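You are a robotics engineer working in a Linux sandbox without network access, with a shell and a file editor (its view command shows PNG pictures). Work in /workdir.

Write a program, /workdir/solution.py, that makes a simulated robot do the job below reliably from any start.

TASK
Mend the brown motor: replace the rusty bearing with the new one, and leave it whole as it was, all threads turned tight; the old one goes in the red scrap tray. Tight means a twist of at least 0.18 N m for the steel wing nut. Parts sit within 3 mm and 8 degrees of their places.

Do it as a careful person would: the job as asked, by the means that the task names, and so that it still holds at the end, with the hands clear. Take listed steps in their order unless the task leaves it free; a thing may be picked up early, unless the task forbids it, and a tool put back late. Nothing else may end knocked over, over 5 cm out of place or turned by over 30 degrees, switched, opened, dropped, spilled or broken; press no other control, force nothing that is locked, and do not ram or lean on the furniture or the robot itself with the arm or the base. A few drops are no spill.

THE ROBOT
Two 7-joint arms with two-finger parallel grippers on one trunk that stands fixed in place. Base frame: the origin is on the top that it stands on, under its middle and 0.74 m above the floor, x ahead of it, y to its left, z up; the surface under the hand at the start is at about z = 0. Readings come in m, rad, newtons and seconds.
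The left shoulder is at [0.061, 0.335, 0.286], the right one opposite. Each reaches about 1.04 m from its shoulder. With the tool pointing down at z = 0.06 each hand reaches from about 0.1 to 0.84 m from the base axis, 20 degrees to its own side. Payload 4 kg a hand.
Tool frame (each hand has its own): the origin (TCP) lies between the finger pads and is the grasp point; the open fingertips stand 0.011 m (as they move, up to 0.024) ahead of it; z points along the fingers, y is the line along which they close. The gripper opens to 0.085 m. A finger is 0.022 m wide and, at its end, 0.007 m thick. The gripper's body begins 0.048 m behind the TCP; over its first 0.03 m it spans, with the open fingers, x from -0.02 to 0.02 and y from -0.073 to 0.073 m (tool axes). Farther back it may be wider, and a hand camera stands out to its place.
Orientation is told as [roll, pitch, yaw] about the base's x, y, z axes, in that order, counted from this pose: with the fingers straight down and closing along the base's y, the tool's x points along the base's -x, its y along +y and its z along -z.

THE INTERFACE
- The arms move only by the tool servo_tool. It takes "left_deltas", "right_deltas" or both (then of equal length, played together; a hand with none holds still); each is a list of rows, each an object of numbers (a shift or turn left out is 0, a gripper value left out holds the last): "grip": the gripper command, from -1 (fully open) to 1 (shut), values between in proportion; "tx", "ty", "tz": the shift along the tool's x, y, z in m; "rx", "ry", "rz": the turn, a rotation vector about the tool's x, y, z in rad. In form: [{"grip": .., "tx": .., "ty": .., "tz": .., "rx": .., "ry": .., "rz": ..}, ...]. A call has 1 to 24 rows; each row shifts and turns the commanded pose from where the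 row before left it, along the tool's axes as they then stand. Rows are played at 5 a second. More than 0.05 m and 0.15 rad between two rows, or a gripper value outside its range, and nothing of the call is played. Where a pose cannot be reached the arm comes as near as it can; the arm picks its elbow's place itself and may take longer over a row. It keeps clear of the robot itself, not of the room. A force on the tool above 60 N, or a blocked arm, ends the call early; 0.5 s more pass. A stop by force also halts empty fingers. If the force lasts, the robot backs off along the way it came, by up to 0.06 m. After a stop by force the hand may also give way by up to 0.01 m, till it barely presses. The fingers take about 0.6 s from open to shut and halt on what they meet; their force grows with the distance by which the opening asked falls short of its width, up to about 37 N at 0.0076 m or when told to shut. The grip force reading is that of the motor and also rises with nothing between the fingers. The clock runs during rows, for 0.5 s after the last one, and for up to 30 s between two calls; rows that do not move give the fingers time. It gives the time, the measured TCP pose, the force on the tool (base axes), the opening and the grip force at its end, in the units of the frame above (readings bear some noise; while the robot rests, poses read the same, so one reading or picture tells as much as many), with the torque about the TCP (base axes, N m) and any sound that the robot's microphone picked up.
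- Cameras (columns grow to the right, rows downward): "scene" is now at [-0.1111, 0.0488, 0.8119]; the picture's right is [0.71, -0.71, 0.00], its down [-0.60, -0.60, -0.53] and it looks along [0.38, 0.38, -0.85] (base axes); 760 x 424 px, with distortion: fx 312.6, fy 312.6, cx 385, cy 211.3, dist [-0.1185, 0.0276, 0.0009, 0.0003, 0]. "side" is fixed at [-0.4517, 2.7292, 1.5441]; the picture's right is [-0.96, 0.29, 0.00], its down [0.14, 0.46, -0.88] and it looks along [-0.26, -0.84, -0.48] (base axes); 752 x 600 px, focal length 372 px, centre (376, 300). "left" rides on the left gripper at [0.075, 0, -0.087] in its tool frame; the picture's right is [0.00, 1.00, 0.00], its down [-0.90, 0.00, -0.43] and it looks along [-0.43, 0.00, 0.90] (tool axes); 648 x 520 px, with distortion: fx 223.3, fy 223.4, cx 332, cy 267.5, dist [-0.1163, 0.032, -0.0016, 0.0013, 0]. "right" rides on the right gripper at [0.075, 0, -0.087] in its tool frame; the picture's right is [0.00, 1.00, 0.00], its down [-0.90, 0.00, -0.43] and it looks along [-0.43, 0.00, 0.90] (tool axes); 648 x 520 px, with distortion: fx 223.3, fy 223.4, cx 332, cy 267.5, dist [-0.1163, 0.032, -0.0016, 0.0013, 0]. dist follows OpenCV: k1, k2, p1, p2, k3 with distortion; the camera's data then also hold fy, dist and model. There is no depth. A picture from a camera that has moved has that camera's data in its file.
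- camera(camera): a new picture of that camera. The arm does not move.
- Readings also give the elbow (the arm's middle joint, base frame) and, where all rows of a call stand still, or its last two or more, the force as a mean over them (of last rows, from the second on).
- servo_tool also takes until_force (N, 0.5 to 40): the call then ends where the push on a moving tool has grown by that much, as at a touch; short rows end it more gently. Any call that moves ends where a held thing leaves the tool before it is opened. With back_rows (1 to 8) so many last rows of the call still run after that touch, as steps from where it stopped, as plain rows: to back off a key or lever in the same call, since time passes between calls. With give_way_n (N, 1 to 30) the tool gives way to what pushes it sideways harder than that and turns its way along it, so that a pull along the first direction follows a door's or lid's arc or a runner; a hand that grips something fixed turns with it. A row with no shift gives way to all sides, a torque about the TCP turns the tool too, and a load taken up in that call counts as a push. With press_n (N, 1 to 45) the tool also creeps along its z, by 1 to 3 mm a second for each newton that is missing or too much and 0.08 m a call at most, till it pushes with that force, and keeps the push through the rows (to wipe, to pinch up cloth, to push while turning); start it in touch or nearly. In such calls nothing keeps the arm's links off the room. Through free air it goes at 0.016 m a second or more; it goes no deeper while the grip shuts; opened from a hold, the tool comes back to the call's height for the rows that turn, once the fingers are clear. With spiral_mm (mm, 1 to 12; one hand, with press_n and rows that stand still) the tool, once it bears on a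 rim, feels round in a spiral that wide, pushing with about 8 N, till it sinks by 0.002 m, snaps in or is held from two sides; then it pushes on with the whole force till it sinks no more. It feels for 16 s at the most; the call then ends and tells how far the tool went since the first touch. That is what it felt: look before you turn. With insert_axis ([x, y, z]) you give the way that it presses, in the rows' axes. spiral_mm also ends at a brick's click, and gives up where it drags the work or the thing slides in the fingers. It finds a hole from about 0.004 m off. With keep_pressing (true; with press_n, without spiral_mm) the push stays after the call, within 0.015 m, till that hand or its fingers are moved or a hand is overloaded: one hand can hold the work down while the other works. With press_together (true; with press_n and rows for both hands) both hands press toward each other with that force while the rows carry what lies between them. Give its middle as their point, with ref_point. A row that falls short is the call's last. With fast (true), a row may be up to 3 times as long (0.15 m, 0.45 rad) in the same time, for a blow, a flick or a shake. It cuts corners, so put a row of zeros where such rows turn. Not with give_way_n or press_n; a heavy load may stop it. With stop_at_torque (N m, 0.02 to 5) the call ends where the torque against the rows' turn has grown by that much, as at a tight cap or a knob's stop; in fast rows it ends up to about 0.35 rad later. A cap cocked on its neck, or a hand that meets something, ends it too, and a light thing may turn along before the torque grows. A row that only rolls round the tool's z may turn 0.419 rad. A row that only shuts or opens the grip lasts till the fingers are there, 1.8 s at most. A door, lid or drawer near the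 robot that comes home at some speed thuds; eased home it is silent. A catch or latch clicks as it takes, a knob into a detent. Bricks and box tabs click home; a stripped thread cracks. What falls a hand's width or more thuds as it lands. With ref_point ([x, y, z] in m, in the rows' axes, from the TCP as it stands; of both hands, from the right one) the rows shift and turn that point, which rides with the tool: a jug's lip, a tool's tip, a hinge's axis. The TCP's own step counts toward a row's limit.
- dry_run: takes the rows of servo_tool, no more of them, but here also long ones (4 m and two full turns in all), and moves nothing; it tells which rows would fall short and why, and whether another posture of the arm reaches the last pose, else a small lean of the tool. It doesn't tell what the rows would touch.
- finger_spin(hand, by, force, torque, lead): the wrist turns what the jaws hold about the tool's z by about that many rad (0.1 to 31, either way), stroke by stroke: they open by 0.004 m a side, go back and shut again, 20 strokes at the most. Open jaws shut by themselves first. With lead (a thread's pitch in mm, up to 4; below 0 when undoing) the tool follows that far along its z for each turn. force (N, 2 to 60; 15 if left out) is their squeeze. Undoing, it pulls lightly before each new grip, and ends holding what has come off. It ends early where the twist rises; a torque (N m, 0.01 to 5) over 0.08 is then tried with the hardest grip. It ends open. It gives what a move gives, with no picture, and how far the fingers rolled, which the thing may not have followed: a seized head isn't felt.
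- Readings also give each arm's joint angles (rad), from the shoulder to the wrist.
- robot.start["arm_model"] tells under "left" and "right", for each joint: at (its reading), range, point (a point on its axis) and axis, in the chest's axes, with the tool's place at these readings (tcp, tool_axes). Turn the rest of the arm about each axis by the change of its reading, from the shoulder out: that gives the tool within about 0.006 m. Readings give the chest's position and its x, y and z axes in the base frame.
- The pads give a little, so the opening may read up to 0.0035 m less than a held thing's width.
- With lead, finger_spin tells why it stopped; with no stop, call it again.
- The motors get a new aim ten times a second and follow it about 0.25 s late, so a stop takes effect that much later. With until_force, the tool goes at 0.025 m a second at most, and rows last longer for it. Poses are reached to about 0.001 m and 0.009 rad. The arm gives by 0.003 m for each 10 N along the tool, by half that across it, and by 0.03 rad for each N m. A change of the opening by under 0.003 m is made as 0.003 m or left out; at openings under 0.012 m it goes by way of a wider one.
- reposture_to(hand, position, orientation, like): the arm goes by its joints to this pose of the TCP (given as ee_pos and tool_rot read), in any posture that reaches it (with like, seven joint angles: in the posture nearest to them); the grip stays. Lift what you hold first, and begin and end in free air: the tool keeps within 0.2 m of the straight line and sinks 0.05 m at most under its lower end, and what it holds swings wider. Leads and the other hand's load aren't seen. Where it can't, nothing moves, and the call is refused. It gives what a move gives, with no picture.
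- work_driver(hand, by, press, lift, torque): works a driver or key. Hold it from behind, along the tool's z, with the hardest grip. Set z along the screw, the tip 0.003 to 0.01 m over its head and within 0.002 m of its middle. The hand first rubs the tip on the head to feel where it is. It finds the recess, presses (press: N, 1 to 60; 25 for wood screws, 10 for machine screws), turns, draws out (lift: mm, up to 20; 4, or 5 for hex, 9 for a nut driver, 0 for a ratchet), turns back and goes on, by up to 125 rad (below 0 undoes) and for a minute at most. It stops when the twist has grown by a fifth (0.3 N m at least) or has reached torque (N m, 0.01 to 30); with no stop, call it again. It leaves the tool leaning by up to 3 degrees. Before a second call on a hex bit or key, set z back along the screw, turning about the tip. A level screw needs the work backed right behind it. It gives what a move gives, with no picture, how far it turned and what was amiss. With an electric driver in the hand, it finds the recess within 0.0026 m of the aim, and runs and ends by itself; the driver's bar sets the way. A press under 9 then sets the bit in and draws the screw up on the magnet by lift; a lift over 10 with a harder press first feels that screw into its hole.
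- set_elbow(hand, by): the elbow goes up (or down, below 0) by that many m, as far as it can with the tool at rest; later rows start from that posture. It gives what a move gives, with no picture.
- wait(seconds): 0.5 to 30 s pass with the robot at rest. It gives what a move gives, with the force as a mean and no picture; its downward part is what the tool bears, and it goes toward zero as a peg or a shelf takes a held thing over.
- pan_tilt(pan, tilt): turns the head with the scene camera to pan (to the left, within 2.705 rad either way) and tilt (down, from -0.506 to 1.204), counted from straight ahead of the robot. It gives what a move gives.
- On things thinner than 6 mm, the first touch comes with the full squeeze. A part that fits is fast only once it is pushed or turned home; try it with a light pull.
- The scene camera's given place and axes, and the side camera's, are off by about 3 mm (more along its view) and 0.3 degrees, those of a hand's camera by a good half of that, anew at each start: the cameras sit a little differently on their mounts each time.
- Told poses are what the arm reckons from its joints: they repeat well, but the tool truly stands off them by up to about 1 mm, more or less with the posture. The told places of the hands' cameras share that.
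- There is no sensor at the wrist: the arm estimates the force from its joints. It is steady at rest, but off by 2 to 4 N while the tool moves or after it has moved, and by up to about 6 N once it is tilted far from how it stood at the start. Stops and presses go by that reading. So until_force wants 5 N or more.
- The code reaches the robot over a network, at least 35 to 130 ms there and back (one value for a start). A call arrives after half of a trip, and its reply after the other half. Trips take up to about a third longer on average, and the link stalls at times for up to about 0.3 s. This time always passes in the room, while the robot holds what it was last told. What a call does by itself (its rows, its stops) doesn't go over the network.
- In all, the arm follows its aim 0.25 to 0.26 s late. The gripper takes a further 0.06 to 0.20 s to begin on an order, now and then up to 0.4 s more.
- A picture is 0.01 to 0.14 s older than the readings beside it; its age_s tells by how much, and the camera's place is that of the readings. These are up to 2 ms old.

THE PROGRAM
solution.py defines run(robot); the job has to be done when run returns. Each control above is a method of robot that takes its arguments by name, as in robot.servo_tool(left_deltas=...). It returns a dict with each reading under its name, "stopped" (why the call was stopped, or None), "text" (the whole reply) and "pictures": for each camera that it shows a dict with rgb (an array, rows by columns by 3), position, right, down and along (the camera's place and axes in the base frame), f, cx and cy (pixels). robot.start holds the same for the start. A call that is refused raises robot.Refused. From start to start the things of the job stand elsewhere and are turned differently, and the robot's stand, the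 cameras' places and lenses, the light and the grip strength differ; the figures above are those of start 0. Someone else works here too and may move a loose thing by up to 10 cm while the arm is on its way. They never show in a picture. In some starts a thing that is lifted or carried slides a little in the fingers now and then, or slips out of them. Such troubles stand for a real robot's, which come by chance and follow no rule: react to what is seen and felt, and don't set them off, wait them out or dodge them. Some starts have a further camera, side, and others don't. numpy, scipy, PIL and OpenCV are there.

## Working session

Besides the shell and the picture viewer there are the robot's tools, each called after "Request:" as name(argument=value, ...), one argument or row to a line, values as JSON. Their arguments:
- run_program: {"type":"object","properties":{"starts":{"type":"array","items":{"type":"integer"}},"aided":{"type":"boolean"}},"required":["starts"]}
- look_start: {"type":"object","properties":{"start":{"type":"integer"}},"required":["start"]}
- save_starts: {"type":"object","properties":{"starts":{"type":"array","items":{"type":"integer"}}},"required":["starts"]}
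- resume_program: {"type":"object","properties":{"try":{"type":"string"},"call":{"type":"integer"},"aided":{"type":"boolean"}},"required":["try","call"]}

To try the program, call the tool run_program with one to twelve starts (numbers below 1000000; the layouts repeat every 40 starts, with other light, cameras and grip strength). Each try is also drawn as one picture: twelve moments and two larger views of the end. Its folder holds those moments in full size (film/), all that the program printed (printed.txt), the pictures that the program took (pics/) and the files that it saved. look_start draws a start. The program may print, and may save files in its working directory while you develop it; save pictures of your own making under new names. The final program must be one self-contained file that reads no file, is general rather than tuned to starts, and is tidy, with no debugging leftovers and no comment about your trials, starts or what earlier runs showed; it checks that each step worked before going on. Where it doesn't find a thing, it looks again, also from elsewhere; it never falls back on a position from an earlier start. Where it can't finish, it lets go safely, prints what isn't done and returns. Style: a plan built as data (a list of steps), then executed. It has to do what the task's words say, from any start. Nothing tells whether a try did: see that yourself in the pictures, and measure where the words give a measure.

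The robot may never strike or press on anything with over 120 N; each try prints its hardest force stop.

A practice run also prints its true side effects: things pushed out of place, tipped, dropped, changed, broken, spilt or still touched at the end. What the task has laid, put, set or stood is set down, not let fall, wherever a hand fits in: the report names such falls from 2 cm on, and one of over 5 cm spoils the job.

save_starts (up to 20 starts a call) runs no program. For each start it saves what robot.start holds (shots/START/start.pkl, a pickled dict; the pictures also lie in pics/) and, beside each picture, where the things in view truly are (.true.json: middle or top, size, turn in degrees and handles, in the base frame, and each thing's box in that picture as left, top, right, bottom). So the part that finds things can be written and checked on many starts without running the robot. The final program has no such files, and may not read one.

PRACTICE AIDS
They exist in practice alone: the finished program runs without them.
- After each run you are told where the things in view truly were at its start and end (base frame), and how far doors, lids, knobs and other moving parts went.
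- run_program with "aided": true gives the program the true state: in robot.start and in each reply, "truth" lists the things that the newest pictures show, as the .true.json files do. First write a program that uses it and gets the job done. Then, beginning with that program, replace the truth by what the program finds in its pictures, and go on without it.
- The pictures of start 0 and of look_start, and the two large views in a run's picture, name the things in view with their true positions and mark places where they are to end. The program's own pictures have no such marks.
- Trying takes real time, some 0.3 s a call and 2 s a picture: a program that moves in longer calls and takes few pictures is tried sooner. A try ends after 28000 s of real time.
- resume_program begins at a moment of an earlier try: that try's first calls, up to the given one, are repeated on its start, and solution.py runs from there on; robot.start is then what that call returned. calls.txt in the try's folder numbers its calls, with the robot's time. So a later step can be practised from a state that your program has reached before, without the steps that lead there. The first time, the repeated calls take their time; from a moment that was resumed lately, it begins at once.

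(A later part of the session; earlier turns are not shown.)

Request:
run_program(
  starts=[1012,1013,1014,1015,1016,1017,1018,1019,1020,1021,1022,1023],
  aided=false,
)

```text
start 1012: the program ran to its end; ended at 1607 s after 882 calls; force stops 0; side effects: none; picture: runs/035_start1012/film.png
truly, at the start (base frame, m): new bearing middle [0.298, 0.536, 0.019], turned 25.0 degrees; motor top cover middle [0.484, 0.555, 0.072], turned -135.0 degrees; cream canopy middle [0.484, 0.555, 0.108], turned -135.0 degrees; steel wing nut middle [0.546, 0.494, 0.06], turned -135.0 degrees; steel wing nut middle [0.507, 0.639, 0.06], turned -135.0 degrees; steel wing nut middle [0.401, 0.533, 0.06], turned -135.0 degrees; red scrap tray top [0.226, 0.417, 0.013], turned -135.0 degrees; blue work t-shirt middle [0.258, 0.078, 0.044], its own corners (two of the hem, then the upper outer ends) [[0.186, 0.139, 0.003], [0.278, 0.084, 0.002], [0.113, 0.047, 0.012], [0.252, 0.168, 0.001]], the middle of its top edge [0.313, -0.021, 0.004], 12% lying open; bright starting coil middle [0.152, -0.11, 0.034], turned -45.0 degrees; dark running coil middle [0.103, -0.06, 0.034], turned -45.0 degrees; ceiling fan motor middle [0.484, 0.555, 0.071], turned -135.0 degrees; dark running coil middle [0.117, -0.145, 0.034], turned -45.0 degrees; bright starting coil middle [0.067, -0.095, 0.034], turned -45.0 degrees; ceiling fan job board middle [0.495, 0.544, 0.016], turned -135.0 degrees; red scrap tray middle [0.226, 0.417, 0.02], turned -135.0 degrees; bright starting coil middle [0.081, -0.18, 0.034], turned -45.0 degrees
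truly, at the end (base frame, m): new bearing middle [0.484, 0.556, 0.074], turned 13.0 degrees; motor top cover middle [0.484, 0.556, 0.072], turned -136.0 degrees; cream canopy middle [0.484, 0.557, 0.108], turned -141.0 degrees; steel wing nut middle [0.544, 0.494, 0.06], turned -58.0 degrees; steel wing nut middle [0.507, 0.639, 0.06], turned -79.0 degrees; steel wing nut middle [0.4, 0.534, 0.06], turned 135.0 degrees; rusty bearing middle [0.231, 0.421, 0.019], turned -118.0 degrees; red scrap tray top [0.226, 0.418, 0.013], turned -135.0 degrees; ceiling fan motor middle [0.484, 0.556, 0.071], turned -136.0 degrees; ceiling fan job board middle [0.495, 0.545, 0.016], turned -135.0 degrees; blue work t-shirt middle [0.258, 0.078, 0.044], its own corners (two of the hem, then the upper outer ends) [[0.186, 0.139, 0.003], [0.278, 0.084, 0.002], [0.113, 0.047, 0.012], [0.252, 0.168, 0.001]], the middle of its top edge [0.313, -0.021, 0.004], 12% lying open; red scrap tray middle [0.226, 0.418, 0.02], turned -135.0 degrees; bright starting coil middle [0.152, -0.11, 0.034], turned -45.0 degrees; dark running coil middle [0.103, -0.06, 0.034], turned -45.0 degrees; dark running coil middle [0.117, -0.145, 0.034], turned -45.0 degrees; ceiling fan leaflet middle [0.719, 0.286, 0.133], turned -128.0 degrees
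set the first wing nut on its stud: stopped in row 5 (left hand): the held thing left the tool; the commanded pose is now the measured one
freeing the hand: the first wing nut slipped out
set the first wing nut on its stud: stopped in row 3 (left hand): the held thing left the tool; the commanded pose is now the measured one
freeing the hand: the first wing nut slipped out
The motor is mended.

start 1013: the program ran to its end; ended at 1253 s after 609 calls; force stops 0; side effects: none; picture: runs/035_start1013/film.png
truly, at the start (base frame, m): new bearing middle [0.368, 0.465, 0.015], turned -56.0 degrees; motor top cover middle [0.484, 0.555, 0.072], turned -135.0 degrees; cream canopy middle [0.484, 0.555, 0.108], turned -135.0 degrees; steel wing nut middle [0.546, 0.494, 0.06], turned -135.0 degrees; steel wing nut middle [0.507, 0.639, 0.06], turned -135.0 degrees; steel wing nut middle [0.401, 0.533, 0.06], turned -135.0 degrees; red scrap tray top [0.22, 0.443, 0.013], turned 58.0 degrees; blue work t-shirt middle [0.258, 0.079, 0.044], its own corners (two of the hem, then the upper outer ends) [[0.186, 0.139, 0.003], [0.278, 0.084, 0.002], [0.113, 0.047, 0.012], [0.251, 0.169, 0.001]], the middle of its top edge [0.313, -0.021, 0.004], 12% lying open; ceiling fan motor middle [0.484, 0.555, 0.071], turned -135.0 degrees; bright starting coil middle [0.152, -0.11, 0.034], turned -45.0 degrees; dark running coil middle [0.103, -0.06, 0.034], turned -45.0 degrees; red scrap tray middle [0.22, 0.443, 0.02], turned 58.0 degrees; ceiling fan job board middle [0.495, 0.544, 0.016], turned -135.0 degrees; dark running coil middle [0.117, -0.145, 0.034], turned -45.0 degrees; bright starting coil middle [0.067, -0.095, 0.034], turned -45.0 degrees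; bright starting coil middle [0.081, -0.18, 0.034], turned -45.0 degrees
truly, at the end (base frame, m): motor top cover middle [0.485, 0.555, 0.072], turned -135.0 degrees; cream canopy middle [0.485, 0.555, 0.108], turned -139.0 degrees; steel wing nut middle [0.545, 0.493, 0.06], turned 109.0 degrees; steel wing nut middle [0.507, 0.638, 0.06], turned 127.0 degrees; steel wing nut middle [0.401, 0.533, 0.06], turned 119.0 degrees; rusty bearing middle [0.226, 0.443, 0.019], turned -111.0 degrees; red scrap tray top [0.22, 0.444, 0.013], turned 58.0 degrees; ceiling fan motor middle [0.485, 0.555, 0.071], turned -135.0 degrees; ceiling fan job board middle [0.495, 0.545, 0.016], turned -135.0 degrees; blue work t-shirt middle [0.258, 0.079, 0.044], its own corners (two of the hem, then the upper outer ends) [[0.186, 0.139, 0.003], [0.278, 0.084, 0.002], [0.113, 0.047, 0.012], [0.251, 0.169, 0.001]], the middle of its top edge [0.313, -0.021, 0.004], 12% lying open; red scrap tray middle [0.22, 0.444, 0.02], turned 58.0 degrees; bright starting coil middle [0.152, -0.11, 0.034], turned -45.0 degrees; dark running coil middle [0.103, -0.06, 0.034], turned -45.0 degrees; dark running coil middle [0.117, -0.145, 0.034], turned -45.0 degrees; ceiling fan leaflet middle [0.733, 0.301, 0.133], turned -142.0 degrees; bright starting coil middle [0.067, -0.095, 0.034], turned -45.0 degrees
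The motor is mended.

start 1014: the program ran to its end; ended at 1374 s after 641 calls; force stops 0; side effects: none; picture: runs/035_start1014/film.png
truly, at the start (base frame, m): new bearing middle [0.628, 0.492, 0.015], turned 83.0 degrees; motor top cover middle [0.52, 0.59, 0.072], turned -135.0 degrees; cream canopy middle [0.52, 0.59, 0.108], turned -135.0 degrees; steel wing nut middle [0.581, 0.529, 0.06], turned -135.0 degrees; steel wing nut middle [0.436, 0.568, 0.06], turned -135.0 degrees; red scrap tray top [0.31, 0.455, 0.013], turned 136.0 degrees; blue work t-shirt middle [0.293, 0.114, 0.044], its own corners (two of the hem, then the upper outer ends) [[0.222, 0.174, 0.003], [0.313, 0.119, 0.002], [0.148, 0.083, 0.012], [0.287, 0.204, 0.001]], the middle of its top edge [0.348, 0.014, 0.004], 12% lying open; red scrap tray middle [0.31, 0.455, 0.02], turned 136.0 degrees; bright starting coil middle [0.187, -0.074, 0.034], turned -45.0 degrees; dark running coil middle [0.138, -0.025, 0.034], turned -45.0 degrees; dark running coil middle [0.152, -0.11, 0.034], turned -45.0 degrees
truly, at the end (base frame, m): new bearing middle [0.519, 0.589, 0.074], turned 82.0 degrees; motor top cover middle [0.519, 0.589, 0.072], turned -136.0 degrees; cream canopy middle [0.519, 0.588, 0.108], turned -138.0 degrees; steel wing nut middle [0.58, 0.527, 0.06], turned -58.0 degrees; steel wing nut middle [0.543, 0.672, 0.06], turned 118.0 degrees; steel wing nut middle [0.435, 0.567, 0.06], turned 135.0 degrees; rusty bearing middle [0.317, 0.458, 0.019], turned -115.0 degrees; red scrap tray top [0.311, 0.454, 0.013], turned 136.0 degrees; ceiling fan motor middle [0.519, 0.589, 0.071], turned -136.0 degrees; ceiling fan job board middle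 [0.531, 0.58, 0.016], turned -135.0 degrees; red scrap tray middle [0.311, 0.454, 0.02], turned 136.0 degrees; blue work t-shirt middle [0.293, 0.114, 0.044], its own corners (two of the hem, then the upper outer ends) [[0.222, 0.174, 0.003], [0.313, 0.119, 0.002], [0.148, 0.083, 0.012], [0.287, 0.204, 0.001]], the middle of its top edge [0.348, 0.014, 0.004], 12% lying open; ceiling fan leaflet middle [0.767, 0.394, 0.133], turned -135.0 degrees; bright starting coil middle [0.187, -0.074, 0.034], turned -45.0 degrees; dark running coil middle [0.138, -0.025, 0.034], turned -45.0 degrees; dark running coil middle [0.152, -0.11, 0.034], turned -45.0 degrees
The motor is mended.

start 1015: the program ran to its end; ended at 1298 s after 643 calls; force stops 0; side effects: none; picture: runs/035_start1015/film.png
truly, at the start (base frame, m): new bearing middle [0.554, 0.414, 0.015], turned 85.0 degrees; motor top cover middle [0.449, 0.52, 0.072], turned -135.0 degrees; cream canopy middle [0.449, 0.52, 0.108], turned -135.0 degrees; steel wing nut middle [0.51, 0.458, 0.06], turned -135.0 degrees; steel wing nut middle [0.472, 0.603, 0.06], turned -135.0 degrees; steel wing nut middle [0.366, 0.497, 0.06], turned -135.0 degrees; red scrap tray top [0.29, 0.366, 0.013], turned -133.0 degrees; blue work t-shirt middle [0.222, 0.043, 0.044], its own corners (two of the hem, then the upper outer ends) [[0.151, 0.104, 0.003], [0.243, 0.049, 0.002], [0.077, 0.012, 0.012], [0.216, 0.133, 0.001]], the middle of its top edge [0.277, -0.056, 0.004], 12% lying open; ceiling fan motor middle [0.449, 0.52, 0.071], turned -135.0 degrees; ceiling fan job board middle [0.46, 0.509, 0.016], turned -135.0 degrees; bright starting coil middle [0.117, -0.145, 0.034], turned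 -45.0 degrees; red scrap tray middle [0.29, 0.366, 0.02], turned -133.0 degrees; dark running coil middle [0.067, -0.095, 0.034], turned -45.0 degrees; ceiling fan leaflet middle [0.681, 0.281, 0.133], turned -140.0 degrees
truly, at the end (base frame, m): new bearing middle [0.452, 0.517, 0.074], turned 86.0 degrees; motor top cover middle [0.452, 0.516, 0.072], turned -128.0 degrees; cream canopy middle [0.453, 0.516, 0.108], turned -134.0 degrees; steel wing nut middle [0.52, 0.463, 0.06], turned 134.0 degrees; steel wing nut middle [0.465, 0.602, 0.06], turned -3.0 degrees; steel wing nut middle [0.372, 0.485, 0.06], turned 137.0 degrees; rusty bearing middle [0.298, 0.364, 0.019], turned -136.0 degrees; red scrap tray top [0.29, 0.366, 0.013], turned -133.0 degrees; ceiling fan motor middle [0.452, 0.517, 0.071], turned -129.0 degrees; ceiling fan job board middle [0.46, 0.509, 0.016], turned -135.0 degrees; blue work t-shirt middle [0.222, 0.043, 0.044], its own corners (two of the hem, then the upper outer ends) [[0.151, 0.104, 0.003], [0.243, 0.049, 0.002], [0.077, 0.012, 0.012], [0.216, 0.133, 0.001]], the middle of its top edge [0.277, -0.056, 0.004], 12% lying open; red scrap tray middle [0.29, 0.366, 0.02], turned -133.0 degrees; ceiling fan leaflet middle [0.681, 0.281, 0.133], turned -140.0 degrees; bright starting coil middle [0.117, -0.145, 0.034], turned -45.0 degrees
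The motor is mended.

start 1016: the program ran to its end; ended at 1361 s after 645 calls; force stops 0; side effects: none; picture: runs/035_start1016/film.png
truly, at the start (base frame, m): new bearing middle [0.295, 0.59, 0.013], turned -171.0 degrees; motor top cover middle [0.484, 0.555, 0.072], turned -135.0 degrees; cream canopy middle [0.484, 0.555, 0.108], turned -135.0 degrees; steel wing nut middle [0.546, 0.494, 0.06], turned -135.0 degrees; steel wing nut middle [0.507, 0.639, 0.06], turned -135.0 degrees; steel wing nut middle [0.401, 0.533, 0.06], turned -135.0 degrees; red scrap tray top [0.306, 0.404, 0.013], turned -151.0 degrees; blue work t-shirt middle [0.258, 0.078, 0.044], its own corners (two of the hem, then the upper outer ends) [[0.186, 0.139, 0.003], [0.278, 0.084, 0.002], [0.113, 0.047, 0.012], [0.252, 0.168, 0.001]], the middle of its top edge [0.313, -0.021, 0.004], 12% lying open; ceiling fan motor middle [0.484, 0.555, 0.071], turned -135.0 degrees; red scrap tray middle [0.306, 0.404, 0.02], turned -151.0 degrees; ceiling fan job board middle [0.495, 0.544, 0.016], turned -135.0 degrees; bright starting coil middle [0.152, -0.11, 0.034], turned -45.0 degrees; dark running coil middle [0.103, -0.06, 0.034], turned -45.0 degrees; dark running coil middle [0.117, -0.145, 0.034], turned -45.0 degrees; bright starting coil middle [0.067, -0.095, 0.034], turned -45.0 degrees; bright starting coil middle [0.081, -0.18, 0.034], turned -45.0 degrees
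truly, at the end (base frame, m): new bearing middle [0.484, 0.553, 0.074], turned -179.0 degrees; motor top cover middle [0.483, 0.553, 0.072], turned -136.0 degrees; cream canopy middle [0.484, 0.554, 0.108], turned -136.0 degrees; steel wing nut middle [0.544, 0.492, 0.06], turned 117.0 degrees; steel wing nut middle [0.507, 0.637, 0.06], turned 95.0 degrees; steel wing nut middle [0.4, 0.532, 0.06], turned 118.0 degrees; rusty bearing middle [0.312, 0.407, 0.019], turned -123.0 degrees; red scrap tray top [0.306, 0.404, 0.013], turned -151.0 degrees; ceiling fan motor middle [0.484, 0.553, 0.071], turned -136.0 degrees; ceiling fan job board middle [0.495, 0.544, 0.016], turned -135.0 degrees; blue work t-shirt middle [0.258, 0.078, 0.044], its own corners (two of the hem, then the upper outer ends) [[0.186, 0.139, 0.003], [0.278, 0.084, 0.002], [0.113, 0.047, 0.012], [0.252, 0.168, 0.001]], the middle of its top edge [0.313, -0.021, 0.004], 12% lying open; red scrap tray middle [0.306, 0.404, 0.02], turned -151.0 degrees; bright starting coil middle [0.152, -0.11, 0.034], turned -45.0 degrees; ceiling fan leaflet middle [0.713, 0.324, 0.133], turned -129.0 degrees; dark running coil middle [0.103, -0.06, 0.034], turned -45.0 degrees; dark running coil middle [0.117, -0.145, 0.034], turned -45.0 degrees
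The motor is mended.

start 1017: the program ran to its end; ended at 1306 s after 653 calls; force stops 0; side effects: none; picture: runs/035_start1017/film.png
truly, at the start (base frame, m): new bearing middle [0.4, 0.423, 0.015], turned 132.0 degrees; motor top cover middle [0.484, 0.555, 0.072], turned -135.0 degrees; cream canopy middle [0.484, 0.555, 0.108], turned -135.0 degrees; steel wing nut middle [0.546, 0.494, 0.06], turned -135.0 degrees; steel wing nut middle [0.507, 0.639, 0.06], turned -135.0 degrees; steel wing nut middle [0.401, 0.533, 0.06], turned -135.0 degrees; red scrap tray top [0.226, 0.417, 0.013], turned -135.0 degrees; blue work t-shirt middle [0.258, 0.078, 0.044], its own corners (two of the hem, then the upper outer ends) [[0.186, 0.139, 0.003], [0.278, 0.084, 0.002], [0.113, 0.047, 0.012], [0.252, 0.168, 0.001]], the middle of its top edge [0.313, -0.021, 0.004], 12% lying open; ceiling fan motor middle [0.484, 0.555, 0.071], turned -135.0 degrees; bright starting coil middle [0.152, -0.11, 0.034], turned -45.0 degrees; ceiling fan job board middle [0.495, 0.544, 0.016], turned -135.0 degrees; red scrap tray middle [0.226, 0.417, 0.02], turned -135.0 degrees; dark running coil middle [0.103, -0.06, 0.034], turned -45.0 degrees; dark running coil middle [0.117, -0.145, 0.034], turned -45.0 degrees
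truly, at the end (base frame, m): motor top cover middle [0.484, 0.556, 0.072], turned -135.0 degrees; cream canopy middle [0.484, 0.555, 0.108], turned -137.0 degrees; steel wing nut middle [0.546, 0.495, 0.06], turned 135.0 degrees; steel wing nut middle [0.506, 0.64, 0.06], turned 117.0 degrees; steel wing nut middle [0.401, 0.533, 0.06], turned 126.0 degrees; rusty bearing middle [0.229, 0.419, 0.019], turned -118.0 degrees; red scrap tray top [0.226, 0.418, 0.013], turned -135.0 degrees; ceiling fan motor middle [0.484, 0.556, 0.071], turned -135.0 degrees; ceiling fan job board middle [0.495, 0.545, 0.016], turned -135.0 degrees; blue work t-shirt middle [0.258, 0.078, 0.044], its own corners (two of the hem, then the upper outer ends) [[0.186, 0.139, 0.003], [0.278, 0.084, 0.002], [0.113, 0.047, 0.012], [0.252, 0.168, 0.001]], the middle of its top edge [0.313, -0.021, 0.004], 12% lying open; red scrap tray middle [0.226, 0.418, 0.02], turned -135.0 degrees; ceiling fan leaflet middle [0.759, 0.353, 0.133], turned -125.0 degrees; bright starting coil middle [0.152, -0.11, 0.034], turned -45.0 degrees; dark running coil middle [0.103, -0.06, 0.034], turned -45.0 degrees; dark running coil middle [0.117, -0.145, 0.034], turned -45.0 degrees
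The motor is mended.

start 1018: the program ran to its end; ended at 1284 s after 620 calls; force stops 0; side effects: none; picture: runs/035_start1018/film.png
truly, at the start (base frame, m): new bearing middle [0.299, 0.559, 0.015], turned 43.0 degrees; motor top cover middle [0.484, 0.555, 0.072], turned -135.0 degrees; cream canopy middle [0.484, 0.555, 0.108], turned -135.0 degrees; steel wing nut middle [0.546, 0.494, 0.06], turned -135.0 degrees; steel wing nut middle [0.507, 0.639, 0.06], turned -135.0 degrees; steel wing nut middle [0.401, 0.533, 0.06], turned -135.0 degrees; red scrap tray top [0.226, 0.417, 0.013], turned -135.0 degrees; ceiling fan motor middle [0.484, 0.555, 0.071], turned -135.0 degrees; blue work t-shirt middle [0.258, 0.078, 0.044], its own corners (two of the hem, then the upper outer ends) [[0.186, 0.139, 0.003], [0.278, 0.084, 0.002], [0.113, 0.047, 0.012], [0.252, 0.168, 0.001]], the middle of its top edge [0.313, -0.021, 0.004], 12% lying open; ceiling fan job board middle [0.495, 0.544, 0.016], turned -135.0 degrees; bright starting coil middle [0.152, -0.11, 0.034], turned -45.0 degrees; red scrap tray middle [0.226, 0.417, 0.02], turned -135.0 degrees; ceiling fan leaflet middle [0.733, 0.31, 0.133], turned -133.0 degrees; dark running coil middle [0.103, -0.06, 0.034], turned -45.0 degrees; dark running coil middle [0.117, -0.145, 0.034], turned -45.0 degrees; bright starting coil middle [0.067, -0.095, 0.034], turned -45.0 degrees
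truly, at the end (base frame, m): new bearing middle [0.484, 0.557, 0.074], turned 46.0 degrees; motor top cover middle [0.484, 0.557, 0.072], turned -136.0 degrees; cream canopy middle [0.485, 0.557, 0.108], turned -139.0 degrees; steel wing nut middle [0.544, 0.494, 0.06], turned -57.0 degrees; steel wing nut middle [0.508, 0.64, 0.06], turned 126.0 degrees; steel wing nut middle [0.4, 0.535, 0.06], turned -61.0 degrees; rusty bearing middle [0.234, 0.421, 0.019], turned -119.0 degrees; red scrap tray top [0.227, 0.418, 0.013], turned -135.0 degrees; ceiling fan motor middle [0.484, 0.556, 0.071], turned -136.0 degrees; ceiling fan job board middle [0.495, 0.545, 0.016], turned -135.0 degrees; blue work t-shirt middle [0.258, 0.078, 0.044], its own corners (two of the hem, then the upper outer ends) [[0.186, 0.139, 0.003], [0.278, 0.084, 0.002], [0.113, 0.047, 0.012], [0.252, 0.168, 0.001]], the middle of its top edge [0.313, -0.021, 0.004], 12% lying open; red scrap tray middle [0.227, 0.418, 0.02], turned -135.0 degrees; bright starting coil middle [0.152, -0.11, 0.034], turned -45.0 degrees; ceiling fan leaflet middle [0.733, 0.31, 0.133], turned -133.0 degrees; dark running coil middle [0.103, -0.06, 0.034], turned -45.0 degrees; dark running coil middle [0.117, -0.145, 0.034], turned -45.0 degrees
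The motor is mended.

start 1019: the program ran to its end; ended at 1380 s after 683 calls; force stops 0; side effects: none; picture: runs/035_start1019/film.png
truly, at the start (base frame, m): new bearing middle [0.374, 0.675, 0.012], turned 29.0 degrees; motor top cover middle [0.484, 0.555, 0.072], turned -135.0 degrees; cream canopy middle [0.484, 0.555, 0.108], turned -135.0 degrees; steel wing nut middle [0.546, 0.494, 0.06], turned -135.0 degrees; steel wing nut middle [0.507, 0.639, 0.06], turned -135.0 degrees; steel wing nut middle [0.401, 0.533, 0.06], turned -135.0 degrees; red scrap tray top [0.238, 0.424, 0.013], turned -154.0 degrees; blue work t-shirt middle [0.258, 0.078, 0.044], its own corners (two of the hem, then the upper outer ends) [[0.186, 0.139, 0.003], [0.278, 0.084, 0.002], [0.113, 0.047, 0.012], [0.252, 0.168, 0.001]], the middle of its top edge [0.313, -0.021, 0.004], 12% lying open; ceiling fan motor middle [0.484, 0.555, 0.071], turned -135.0 degrees; red scrap tray middle [0.238, 0.424, 0.02], turned -154.0 degrees; ceiling fan job board middle [0.495, 0.544, 0.016], turned -135.0 degrees; bright starting coil middle [0.152, -0.11, 0.034], turned -45.0 degrees; dark running coil middle [0.103, -0.06, 0.034], turned -45.0 degrees
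truly, at the end (base frame, m): new bearing middle [0.483, 0.555, 0.074], turned 26.0 degrees; motor top cover middle [0.483, 0.555, 0.072], turned -136.0 degrees; cream canopy middle [0.484, 0.555, 0.108], turned -136.0 degrees; steel wing nut middle [0.544, 0.493, 0.06], turned 126.0 degrees; steel wing nut middle [0.507, 0.638, 0.06], turned 115.0 degrees; steel wing nut middle [0.4, 0.533, 0.06], turned 141.0 degrees; rusty bearing middle [0.242, 0.427, 0.019], turned -113.0 degrees; red scrap tray top [0.238, 0.424, 0.013], turned -154.0 degrees; ceiling fan motor middle [0.484, 0.555, 0.071], turned -136.0 degrees; ceiling fan job board middle [0.495, 0.544, 0.016], turned -135.0 degrees; blue work t-shirt middle [0.258, 0.078, 0.044], its own corners (two of the hem, then the upper outer ends) [[0.186, 0.139, 0.003], [0.278, 0.084, 0.002], [0.113, 0.047, 0.012], [0.252, 0.168, 0.001]], the middle of its top edge [0.313, -0.021, 0.004], 12% lying open; red scrap tray middle [0.238, 0.424, 0.02], turned -154.0 degrees; ceiling fan leaflet middle [0.757, 0.329, 0.133], turned -140.0 degrees; bright starting coil middle [0.152, -0.11, 0.034], turned -45.0 degrees; dark running coil middle [0.103, -0.06, 0.034], turned -45.0 degrees
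The motor is mended.

start 1020: the program ran to its end; ended at 1371 s after 706 calls; force stops 0; side effects: none; picture: runs/035_start1020/film.png
truly, at the start (base frame, m): new bearing middle [0.303, 0.613, 0.01], turned 113.0 degrees; motor top cover middle [0.484, 0.555, 0.072], turned -135.0 degrees; cream canopy middle [0.484, 0.555, 0.108], turned -135.0 degrees; steel wing nut middle [0.546, 0.494, 0.06], turned -135.0 degrees; steel wing nut middle [0.507, 0.639, 0.06], turned -135.0 degrees; steel wing nut middle [0.401, 0.533, 0.06], turned -135.0 degrees; red scrap tray top [0.226, 0.417, 0.013], turned -135.0 degrees; blue work t-shirt middle [0.258, 0.078, 0.044], its own corners (two of the hem, then the upper outer ends) [[0.186, 0.139, 0.003], [0.278, 0.084, 0.002], [0.113, 0.047, 0.012], [0.252, 0.168, 0.001]], the middle of its top edge [0.313, -0.021, 0.004], 12% lying open; ceiling fan motor middle [0.484, 0.555, 0.071], turned -135.0 degrees; bright starting coil middle [0.152, -0.11, 0.034], turned -45.0 degrees; ceiling fan job board middle [0.495, 0.544, 0.016], turned -135.0 degrees; dark running coil middle [0.103, -0.06, 0.034], turned -45.0 degrees; dark running coil middle [0.117, -0.145, 0.034], turned -45.0 degrees; ceiling fan leaflet middle [0.708, 0.317, 0.133], turned -129.0 degrees; red scrap tray middle [0.226, 0.417, 0.02], turned -135.0 degrees; bright starting coil middle [0.067, -0.095, 0.034], turned -45.0 degrees
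truly, at the end (base frame, m): motor top cover middle [0.483, 0.554, 0.072], turned -135.0 degrees; cream canopy middle [0.484, 0.554, 0.108], turned -136.0 degrees; steel wing nut middle [0.543, 0.492, 0.06], turned 125.0 degrees; steel wing nut middle [0.506, 0.637, 0.06], turned 118.0 degrees; steel wing nut middle [0.399, 0.532, 0.06], turned -48.0 degrees; rusty bearing middle [0.231, 0.422, 0.019], turned -116.0 degrees; red scrap tray top [0.226, 0.417, 0.013], turned -135.0 degrees; ceiling fan motor middle [0.483, 0.554, 0.071], turned -136.0 degrees; ceiling fan job board middle [0.495, 0.544, 0.016], turned -135.0 degrees; blue work t-shirt middle [0.258, 0.078, 0.044], its own corners (two of the hem, then the upper outer ends) [[0.186, 0.139, 0.003], [0.278, 0.084, 0.002], [0.113, 0.047, 0.012], [0.252, 0.168, 0.001]], the middle of its top edge [0.313, -0.021, 0.004], 12% lying open; red scrap tray middle [0.226, 0.417, 0.02], turned -135.0 degrees; bright starting coil middle [0.152, -0.11, 0.034], turned -45.0 degrees; ceiling fan leaflet middle [0.721, 0.307, 0.133], turned -133.0 degrees; dark running coil middle [0.103, -0.06, 0.034], turned -45.0 degrees; dark running coil middle [0.117, -0.145, 0.034], turned -45.0 degrees; bright starting coil middle [0.067, -0.095, 0.034], turned -45.0 degrees
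set the third wing nut on its stud: the fingers missed the third wing nut
set the third wing nut on its stud: the fingers missed the third wing nut
The motor is mended.

start 1021: the program ran to its end; ended at 1245 s after 613 calls; force stops 0; side effects: none; picture: runs/035_start1021/film.png
truly, at the start (base frame, m): new bearing middle [0.347, 0.467, 0.015], turned 122.0 degrees; motor top cover middle [0.484, 0.555, 0.072], turned -135.0 degrees; cream canopy middle [0.484, 0.555, 0.108], turned -135.0 degrees; steel wing nut middle [0.546, 0.494, 0.06], turned -135.0 degrees; steel wing nut middle [0.507, 0.639, 0.06], turned -135.0 degrees; steel wing nut middle [0.401, 0.533, 0.06], turned -135.0 degrees; red scrap tray top [0.226, 0.417, 0.013], turned -135.0 degrees; blue work t-shirt middle [0.258, 0.078, 0.044], its own corners (two of the hem, then the upper outer ends) [[0.186, 0.139, 0.003], [0.278, 0.084, 0.002], [0.113, 0.047, 0.012], [0.252, 0.168, 0.001]], the middle of its top edge [0.313, -0.021, 0.004], 12% lying open; ceiling fan motor middle [0.484, 0.555, 0.071], turned -135.0 degrees; bright starting coil middle [0.152, -0.11, 0.034], turned -45.0 degrees; dark running coil middle [0.103, -0.06, 0.034], turned -45.0 degrees; ceiling fan job board middle [0.495, 0.544, 0.016], turned -135.0 degrees; red scrap tray middle [0.226, 0.417, 0.02], turned -135.0 degrees; dark running coil middle [0.117, -0.145, 0.034], turned -45.0 degrees; bright starting coil middle [0.081, -0.18, 0.034], turned -45.0 degrees; ceiling fan leaflet middle [0.682, 0.32, 0.133], turned -137.0 degrees
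truly, at the end (base frame, m): motor top cover middle [0.484, 0.555, 0.072], turned -136.0 degrees; cream canopy middle [0.484, 0.555, 0.108], turned -138.0 degrees; steel wing nut middle [0.544, 0.493, 0.06], turned 108.0 degrees; steel wing nut middle [0.506, 0.638, 0.06], turned 109.0 degrees; steel wing nut middle [0.4, 0.533, 0.06], turned 117.0 degrees; rusty bearing middle [0.229, 0.419, 0.019], turned -112.0 degrees; red scrap tray top [0.226, 0.417, 0.013], turned -135.0 degrees; ceiling fan motor middle [0.483, 0.555, 0.071], turned -135.0 degrees; ceiling fan job board middle [0.495, 0.545, 0.016], turned -135.0 degrees; blue work t-shirt middle [0.258, 0.078, 0.044], its own corners (two of the hem, then the upper outer ends) [[0.186, 0.139, 0.003], [0.278, 0.084, 0.002], [0.113, 0.047, 0.012], [0.252, 0.168, 0.001]], the middle of its top edge [0.313, -0.021, 0.004], 12% lying open; bright starting coil middle [0.152, -0.11, 0.034], turned -45.0 degrees; ceiling fan leaflet middle [0.682, 0.32, 0.133], turned -137.0 degrees; red scrap tray middle [0.226, 0.417, 0.02], turned -135.0 degrees; dark running coil middle [0.103, -0.06, 0.034], turned -45.0 degrees; dark running coil middle [0.117, -0.145, 0.034], turned -45.0 degrees; bright starting coil middle [0.067, -0.095, 0.034], turned -45.0 degrees
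The motor is mended.

start 1022: the program ran to its end; ended at 1417 s after 764 calls; force stops 0; side effects: none; picture: runs/035_start1022/film.png
truly, at the start (base frame, m): new bearing middle [0.599, 0.467, 0.015], turned 162.0 degrees; motor top cover middle [0.484, 0.555, 0.072], turned -135.0 degrees; cream canopy middle [0.484, 0.555, 0.108], turned -135.0 degrees; steel wing nut middle [0.546, 0.494, 0.06], turned -135.0 degrees; steel wing nut middle [0.507, 0.639, 0.06], turned -135.0 degrees; steel wing nut middle [0.401, 0.533, 0.06], turned -135.0 degrees; red scrap tray top [0.231, 0.453, 0.013], turned -45.0 degrees; ceiling fan motor middle [0.484, 0.555, 0.071], turned -135.0 degrees; blue work t-shirt middle [0.258, 0.078, 0.044], its own corners (two of the hem, then the upper outer ends) [[0.186, 0.139, 0.003], [0.278, 0.084, 0.002], [0.113, 0.047, 0.012], [0.252, 0.168, 0.001]], the middle of its top edge [0.313, -0.021, 0.004], 12% lying open; ceiling fan job board middle [0.495, 0.544, 0.016], turned -135.0 degrees; red scrap tray middle [0.231, 0.453, 0.02], turned -45.0 degrees; ceiling fan leaflet middle [0.723, 0.302, 0.133], turned -149.0 degrees; bright starting coil middle [0.152, -0.11, 0.034], turned -45.0 degrees
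truly, at the end (base frame, m): new bearing middle [0.483, 0.552, 0.074], turned 163.0 degrees; motor top cover middle [0.483, 0.552, 0.072], turned -135.0 degrees; cream canopy middle [0.483, 0.552, 0.108], turned -133.0 degrees; steel wing nut middle [0.544, 0.491, 0.06], turned 151.0 degrees; steel wing nut middle [0.505, 0.636, 0.061], turned 26.0 degrees; steel wing nut middle [0.399, 0.53, 0.061], turned -175.0 degrees; rusty bearing middle [0.236, 0.456, 0.019], turned -110.0 degrees; red scrap tray top [0.231, 0.453, 0.013], turned -45.0 degrees; ceiling fan motor middle [0.483, 0.552, 0.071], turned -135.0 degrees; ceiling fan job board middle [0.495, 0.544, 0.016], turned -135.0 degrees; blue work t-shirt middle [0.258, 0.078, 0.044], its own corners (two of the hem, then the upper outer ends) [[0.186, 0.139, 0.003], [0.278, 0.084, 0.002], [0.113, 0.047, 0.012], [0.252, 0.168, 0.001]], the middle of its top edge [0.313, -0.021, 0.004], 12% lying open; red scrap tray middle [0.231, 0.453, 0.02], turned -45.0 degrees; ceiling fan leaflet middle [0.723, 0.302, 0.133], turned -149.0 degrees; bright starting coil middle [0.152, -0.11, 0.034], turned -45.0 degrees
put the cover back: the fingers met something beside the cover
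turn the first wing nut tight: the first wing nut jams before it is down
turn the second wing nut tight: the second wing nut jams before it is down
turn the third wing nut tight: the third wing nut jams before it is down
The motor is mended.

start 1023: the program ran to its end; ended at 1318 s after 663 calls; force stops 0; side effects: none; picture: runs/035_start1023/film.png
truly, at the start (base frame, m): new bearing middle [0.468, 0.734, 0.015], turned -118.0 degrees; motor top cover middle [0.52, 0.59, 0.072], turned -135.0 degrees; cream canopy middle [0.52, 0.59, 0.108], turned -135.0 degrees; steel wing nut middle [0.581, 0.529, 0.06], turned -135.0 degrees; steel wing nut middle [0.542, 0.674, 0.06], turned -135.0 degrees; steel wing nut middle [0.436, 0.568, 0.06], turned -135.0 degrees; red scrap tray top [0.262, 0.452, 0.013], turned -135.0 degrees; blue work t-shirt middle [0.293, 0.114, 0.044], its own corners (two of the hem, then the upper outer ends) [[0.222, 0.174, 0.003], [0.313, 0.119, 0.002], [0.148, 0.083, 0.012], [0.287, 0.204, 0.001]], the middle of its top edge [0.348, 0.014, 0.004], 12% lying open; ceiling fan motor middle [0.52, 0.59, 0.071], turned -135.0 degrees; red scrap tray middle [0.262, 0.452, 0.02], turned -135.0 degrees; ceiling fan job board middle [0.53, 0.58, 0.016], turned -135.0 degrees; bright starting coil middle [0.187, -0.074, 0.034], turned -45.0 degrees; dark running coil middle [0.138, -0.025, 0.034], turned -45.0 degrees; dark running coil middle [0.152, -0.11, 0.034], turned -45.0 degrees; bright starting coil middle [0.103, -0.06, 0.034], turned -45.0 degrees; bright starting coil middle [0.117, -0.145, 0.034], turned -45.0 degrees
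truly, at the end (base frame, m): new bearing middle [0.518, 0.591, 0.074], turned -119.0 degrees; motor top cover middle [0.519, 0.591, 0.072], turned -136.0 degrees; cream canopy middle [0.519, 0.591, 0.108], turned -137.0 degrees; steel wing nut middle [0.578, 0.529, 0.06], turned 138.0 degrees; steel wing nut middle [0.541, 0.674, 0.06], turned 118.0 degrees; steel wing nut middle [0.434, 0.569, 0.06], turned 121.0 degrees; rusty bearing middle [0.27, 0.459, 0.019], turned -108.0 degrees; red scrap tray top [0.261, 0.453, 0.013], turned -135.0 degrees; ceiling fan motor middle [0.518, 0.591, 0.071], turned -136.0 degrees; ceiling fan job board middle [0.53, 0.58, 0.016], turned -135.0 degrees; blue work t-shirt middle [0.293, 0.114, 0.044], its own corners (two of the hem, then the upper outer ends) [[0.222, 0.174, 0.003], [0.313, 0.119, 0.002], [0.148, 0.083, 0.012], [0.287, 0.204, 0.001]], the middle of its top edge [0.348, 0.014, 0.004], 12% lying open; bright starting coil middle [0.187, -0.074, 0.034], turned -45.0 degrees; red scrap tray middle [0.261, 0.453, 0.02], turned -135.0 degrees; ceiling fan leaflet middle [0.767, 0.393, 0.133], turned -134.0 degrees; dark running coil middle [0.138, -0.025, 0.034], turned -45.0 degrees; dark running coil middle [0.152, -0.11, 0.034], turned -45.0 degrees
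set the second wing nut on its stud: the fingers missed the second wing nut
The motor is mended.
```

```bash
cd /workdir && ls . dev src && cat build.sh && sed -n 83,99p solution.py && awk '{print $1,$2,$4}' runs/035_start1022/calls.txt | awk 'NR>330' | awk '{printf "%s:%s ", $1, substr($3,1,2)} END{print ""}' | fold -w 220
```

```text
.:
all.txt
body.py
brief.sh
build.sh
dev
final_v1.py
lg.sh
lib0.py
mont.py
ops.sh
pics
runs
sec.sh
shots
solution.py
src
src_bak4
src_bak5
src_bak6
src_bak7
src_bak8
src_bak9
start0
tr.py
v

dev:
chaos.py
ed.py
exp_drop.py
exp_drop2.py
exp_edge.py
exp_post.py
exp_touch.py
lib.py
mock.py
mounts.pkl
seated.py
slides.py
strokes.py
t1.py
t2.py
t3.py
t4.py
t5.pkl
t5.py
t6.py
t7.py
t8.py
t_spot.py
t_tip.py
traystat.py
traystat2.py
traytest.py
trayviews.pkl
u1.py
vis0.py
x_settle.py

src:
a_vision.py
b_hand.py
c_job.py
z_dev.py
#!/bin/bash
cd /workdir
cat src/a_vision.py src/b_hand.py src/c_job.py > solution.py
[ "$1" = dev ] && cat src/z_dev.py >> solution.py
[ -n "$2" ] && cat "$2" >> solution.py
python3 -c "import ast;ast.parse(open('solution.py').read())" && wc -l solution.py
BOARD_TOP = 0.009
BOARD_MIDDLE = np.array([0.0, -0.015])      # along and across the board, from the motor's axis
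BOARD_HALF = np.array([0.35, 0.17])
BOARD_COLOUR = np.array([180.0, 148.0, 95.0])
TRAY_SIDE, TRAY_FLOOR, TRAY_RIM = 0.11, 0.013, 0.031
MOTOR_RADIUS, FLANGE_HEIGHT, SHAFT_TOP = 0.096, 0.046, 0.13
DOME_RADIUS, STATOR_RADIUS, STATOR_TOP = 0.048, 0.057, 0.0555
STUD_CIRCLE, STUD_TOP = 0.0864, 0.0648
THREAD_PITCH, THREAD_LENGTH = 0.001, 0.006
WING = np.array([(radius, side, height) for side in (-1.5, 1.5) for radius, height in (
    (6, 2.5), (10, 4), (13, 8), (14.5, 13), (14.3, 17), (12, 18), (8.8, 14), (6, 8))]) / 1000

# A round thing is found by the mean of a picture feature over rings about its axis (bands),
# and measured by the circles at which a feature rises or falls outward (edges).
Band = namedtuple("Band", "feature inner outer weight")
Edge = namedtuple("Edge", "feature radius height rise")
Pose = namedtuple("Pose", "foot axis score heading", defaults=[0.0])
331:se 332:se 333:se 334:se 335:se 336:se 337:se 338:se 339:wa 340:ca 341:se 342:wa 343:ca 344:se 345:wa 346:ca 347:se 348:wa 349:ca 350:se 351:wa 352:ca 353:se 354:wa 355:ca 356:se 357:wa 358:ca 359:se 360:se 361:se 362
:se 363:wa 364:se 365:se 366:se 367:se 368:wa 369:ca 370:se 371:wa 372:ca 373:se 374:wa 375:ca 376:se 377:wa 378:ca 379:se 380:wa 381:ca 382:se 383:wa 384:ca 385:se 386:se 387:se 388:se 389:se 390:se 391:se 392:se 393:wa
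 394:ca 395:se 396:se 397:wa 398:ca 399:se 400:se 401:se 402:se 403:se 404:se 405:se 406:se 407:se 408:se 409:wa 410:ca 411:se 412:wa 413:ca 414:se 415:wa 416:ca 417:se 418:wa 419:ca 420:se 421:wa 422:ca 423:se 424:se 42
5:se 426:se 427:se 428:se 429:se 430:se 431:se 432:se 433:se 434:se 435:se 436:se 437:se 438:se 439:se 440:se 441:se 442:wa 443:ca 444:se 445:wa 446:ca 447:se 448:se 449:se 450:se 451:se 452:se 453:se 454:se 455:se 456:s
e 457:se 458:se 459:se 460:se 461:se 462:se 463:se 464:se 465:se 466:se 467:se 468:se 469:se 470:se 471:se 472:se 473:se 474:se 475:se 476:wa 477:se 478:se 479:se 480:se 481:se 482:wa 483:ca 484:se 485:wa 486:ca 487:se 4
88:se 489:se 490:se 491:se 492:se 493:se 494:se 495:se 496:se 497:se 498:se 499:se 500:se 501:se 502:se 503:se 504:se 505:se 506:se 507:se 508:se 509:se 510:se 511:se 512:se 513:wa 514:ca 515:se 516:wa 517:ca 518:se 519:
wa 520:ca 521:se 522:se 523:se 524:se 525:se 526:se 527:se 528:se 529:se 530:se 531:se 532:se 533:se 534:se 535:se 536:se 537:wa 538:ca 539:se 540:wa 541:ca 542:se 543:se 544:se 545:se 546:se 547:se 548:se 549:se 550:se 
551:se 552:se 553:se 554:se 555:se 556:se 557:se 558:se 559:se 560:se 561:se 562:se 563:se 564:se 565:se 566:se 567:se 568:se 569:se 570:wa 571:se 572:se 573:se 574:se 575:se 576:wa 577:ca 578:se 579:wa 580:ca 581:se 582
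:se 583:se 584:se 585:se 586:se 587:se 588:se 589:se 590:se 591:se 592:se 593:se 594:se 595:se 596:se 597:se 598:se 599:se 600:se 601:se 602:se 603:se 604:se 605:se 606:se 607:se 608:se 609:se 610:se 611:se 612:se 613:se
 614:se 615:se 616:se 617:se 618:wa 619:ca 620:se 621:wa 622:ca 623:se 624:wa 625:ca 626:se 627:se 628:se 629:se 630:se 631:se 632:se 633:se 634:se 635:se 636:se 637:se 638:se 639:se 640:se 641:se 642:se 643:se 644:se 64
5:wa 646:ca 647:se 648:wa 649:ca 650:se 651:se 652:se 653:se 654:se 655:se 656:se 657:se 658:se 659:se 660:se 661:se 662:se 663:se 664:se 665:se 666:se 667:se 668:se 669:se 670:se 671:se 672:se 673:se 674:se 675:se 676:s
e 677:wa 678:se 679:se 680:se 681:se 682:se 683:wa 684:ca 685:se 686:wa 687:ca 688:se 689:se 690:se 691:se 692:se 693:se 694:se 695:se 696:se 697:se 698:se 699:se 700:se 701:se 702:se 703:se 704:se 705:se 706:se 707:se 7
08:se 709:se 710:se 711:se 712:se 713:se 714:se 715:se 716:se 717:se 718:se 719:se 720:se 721:wa 722:ca 723:se 724:wa 725:ca 726:se 727:wa 728:ca 729:se 730:wa 731:ca 732:se 733:wa 734:ca 735:se 736:se 737:se 738:se 739:
se 740:se 741:se 742:se 743:wa 744:ca 745:se 746:se 747:wa 748:ca 749:se 750:se 751:se 752:se 753:se 754:se 755:se 756:se 757:se 758:se 759:wa 760:ca 761:se 762:wa 763:ca 764:se 
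```

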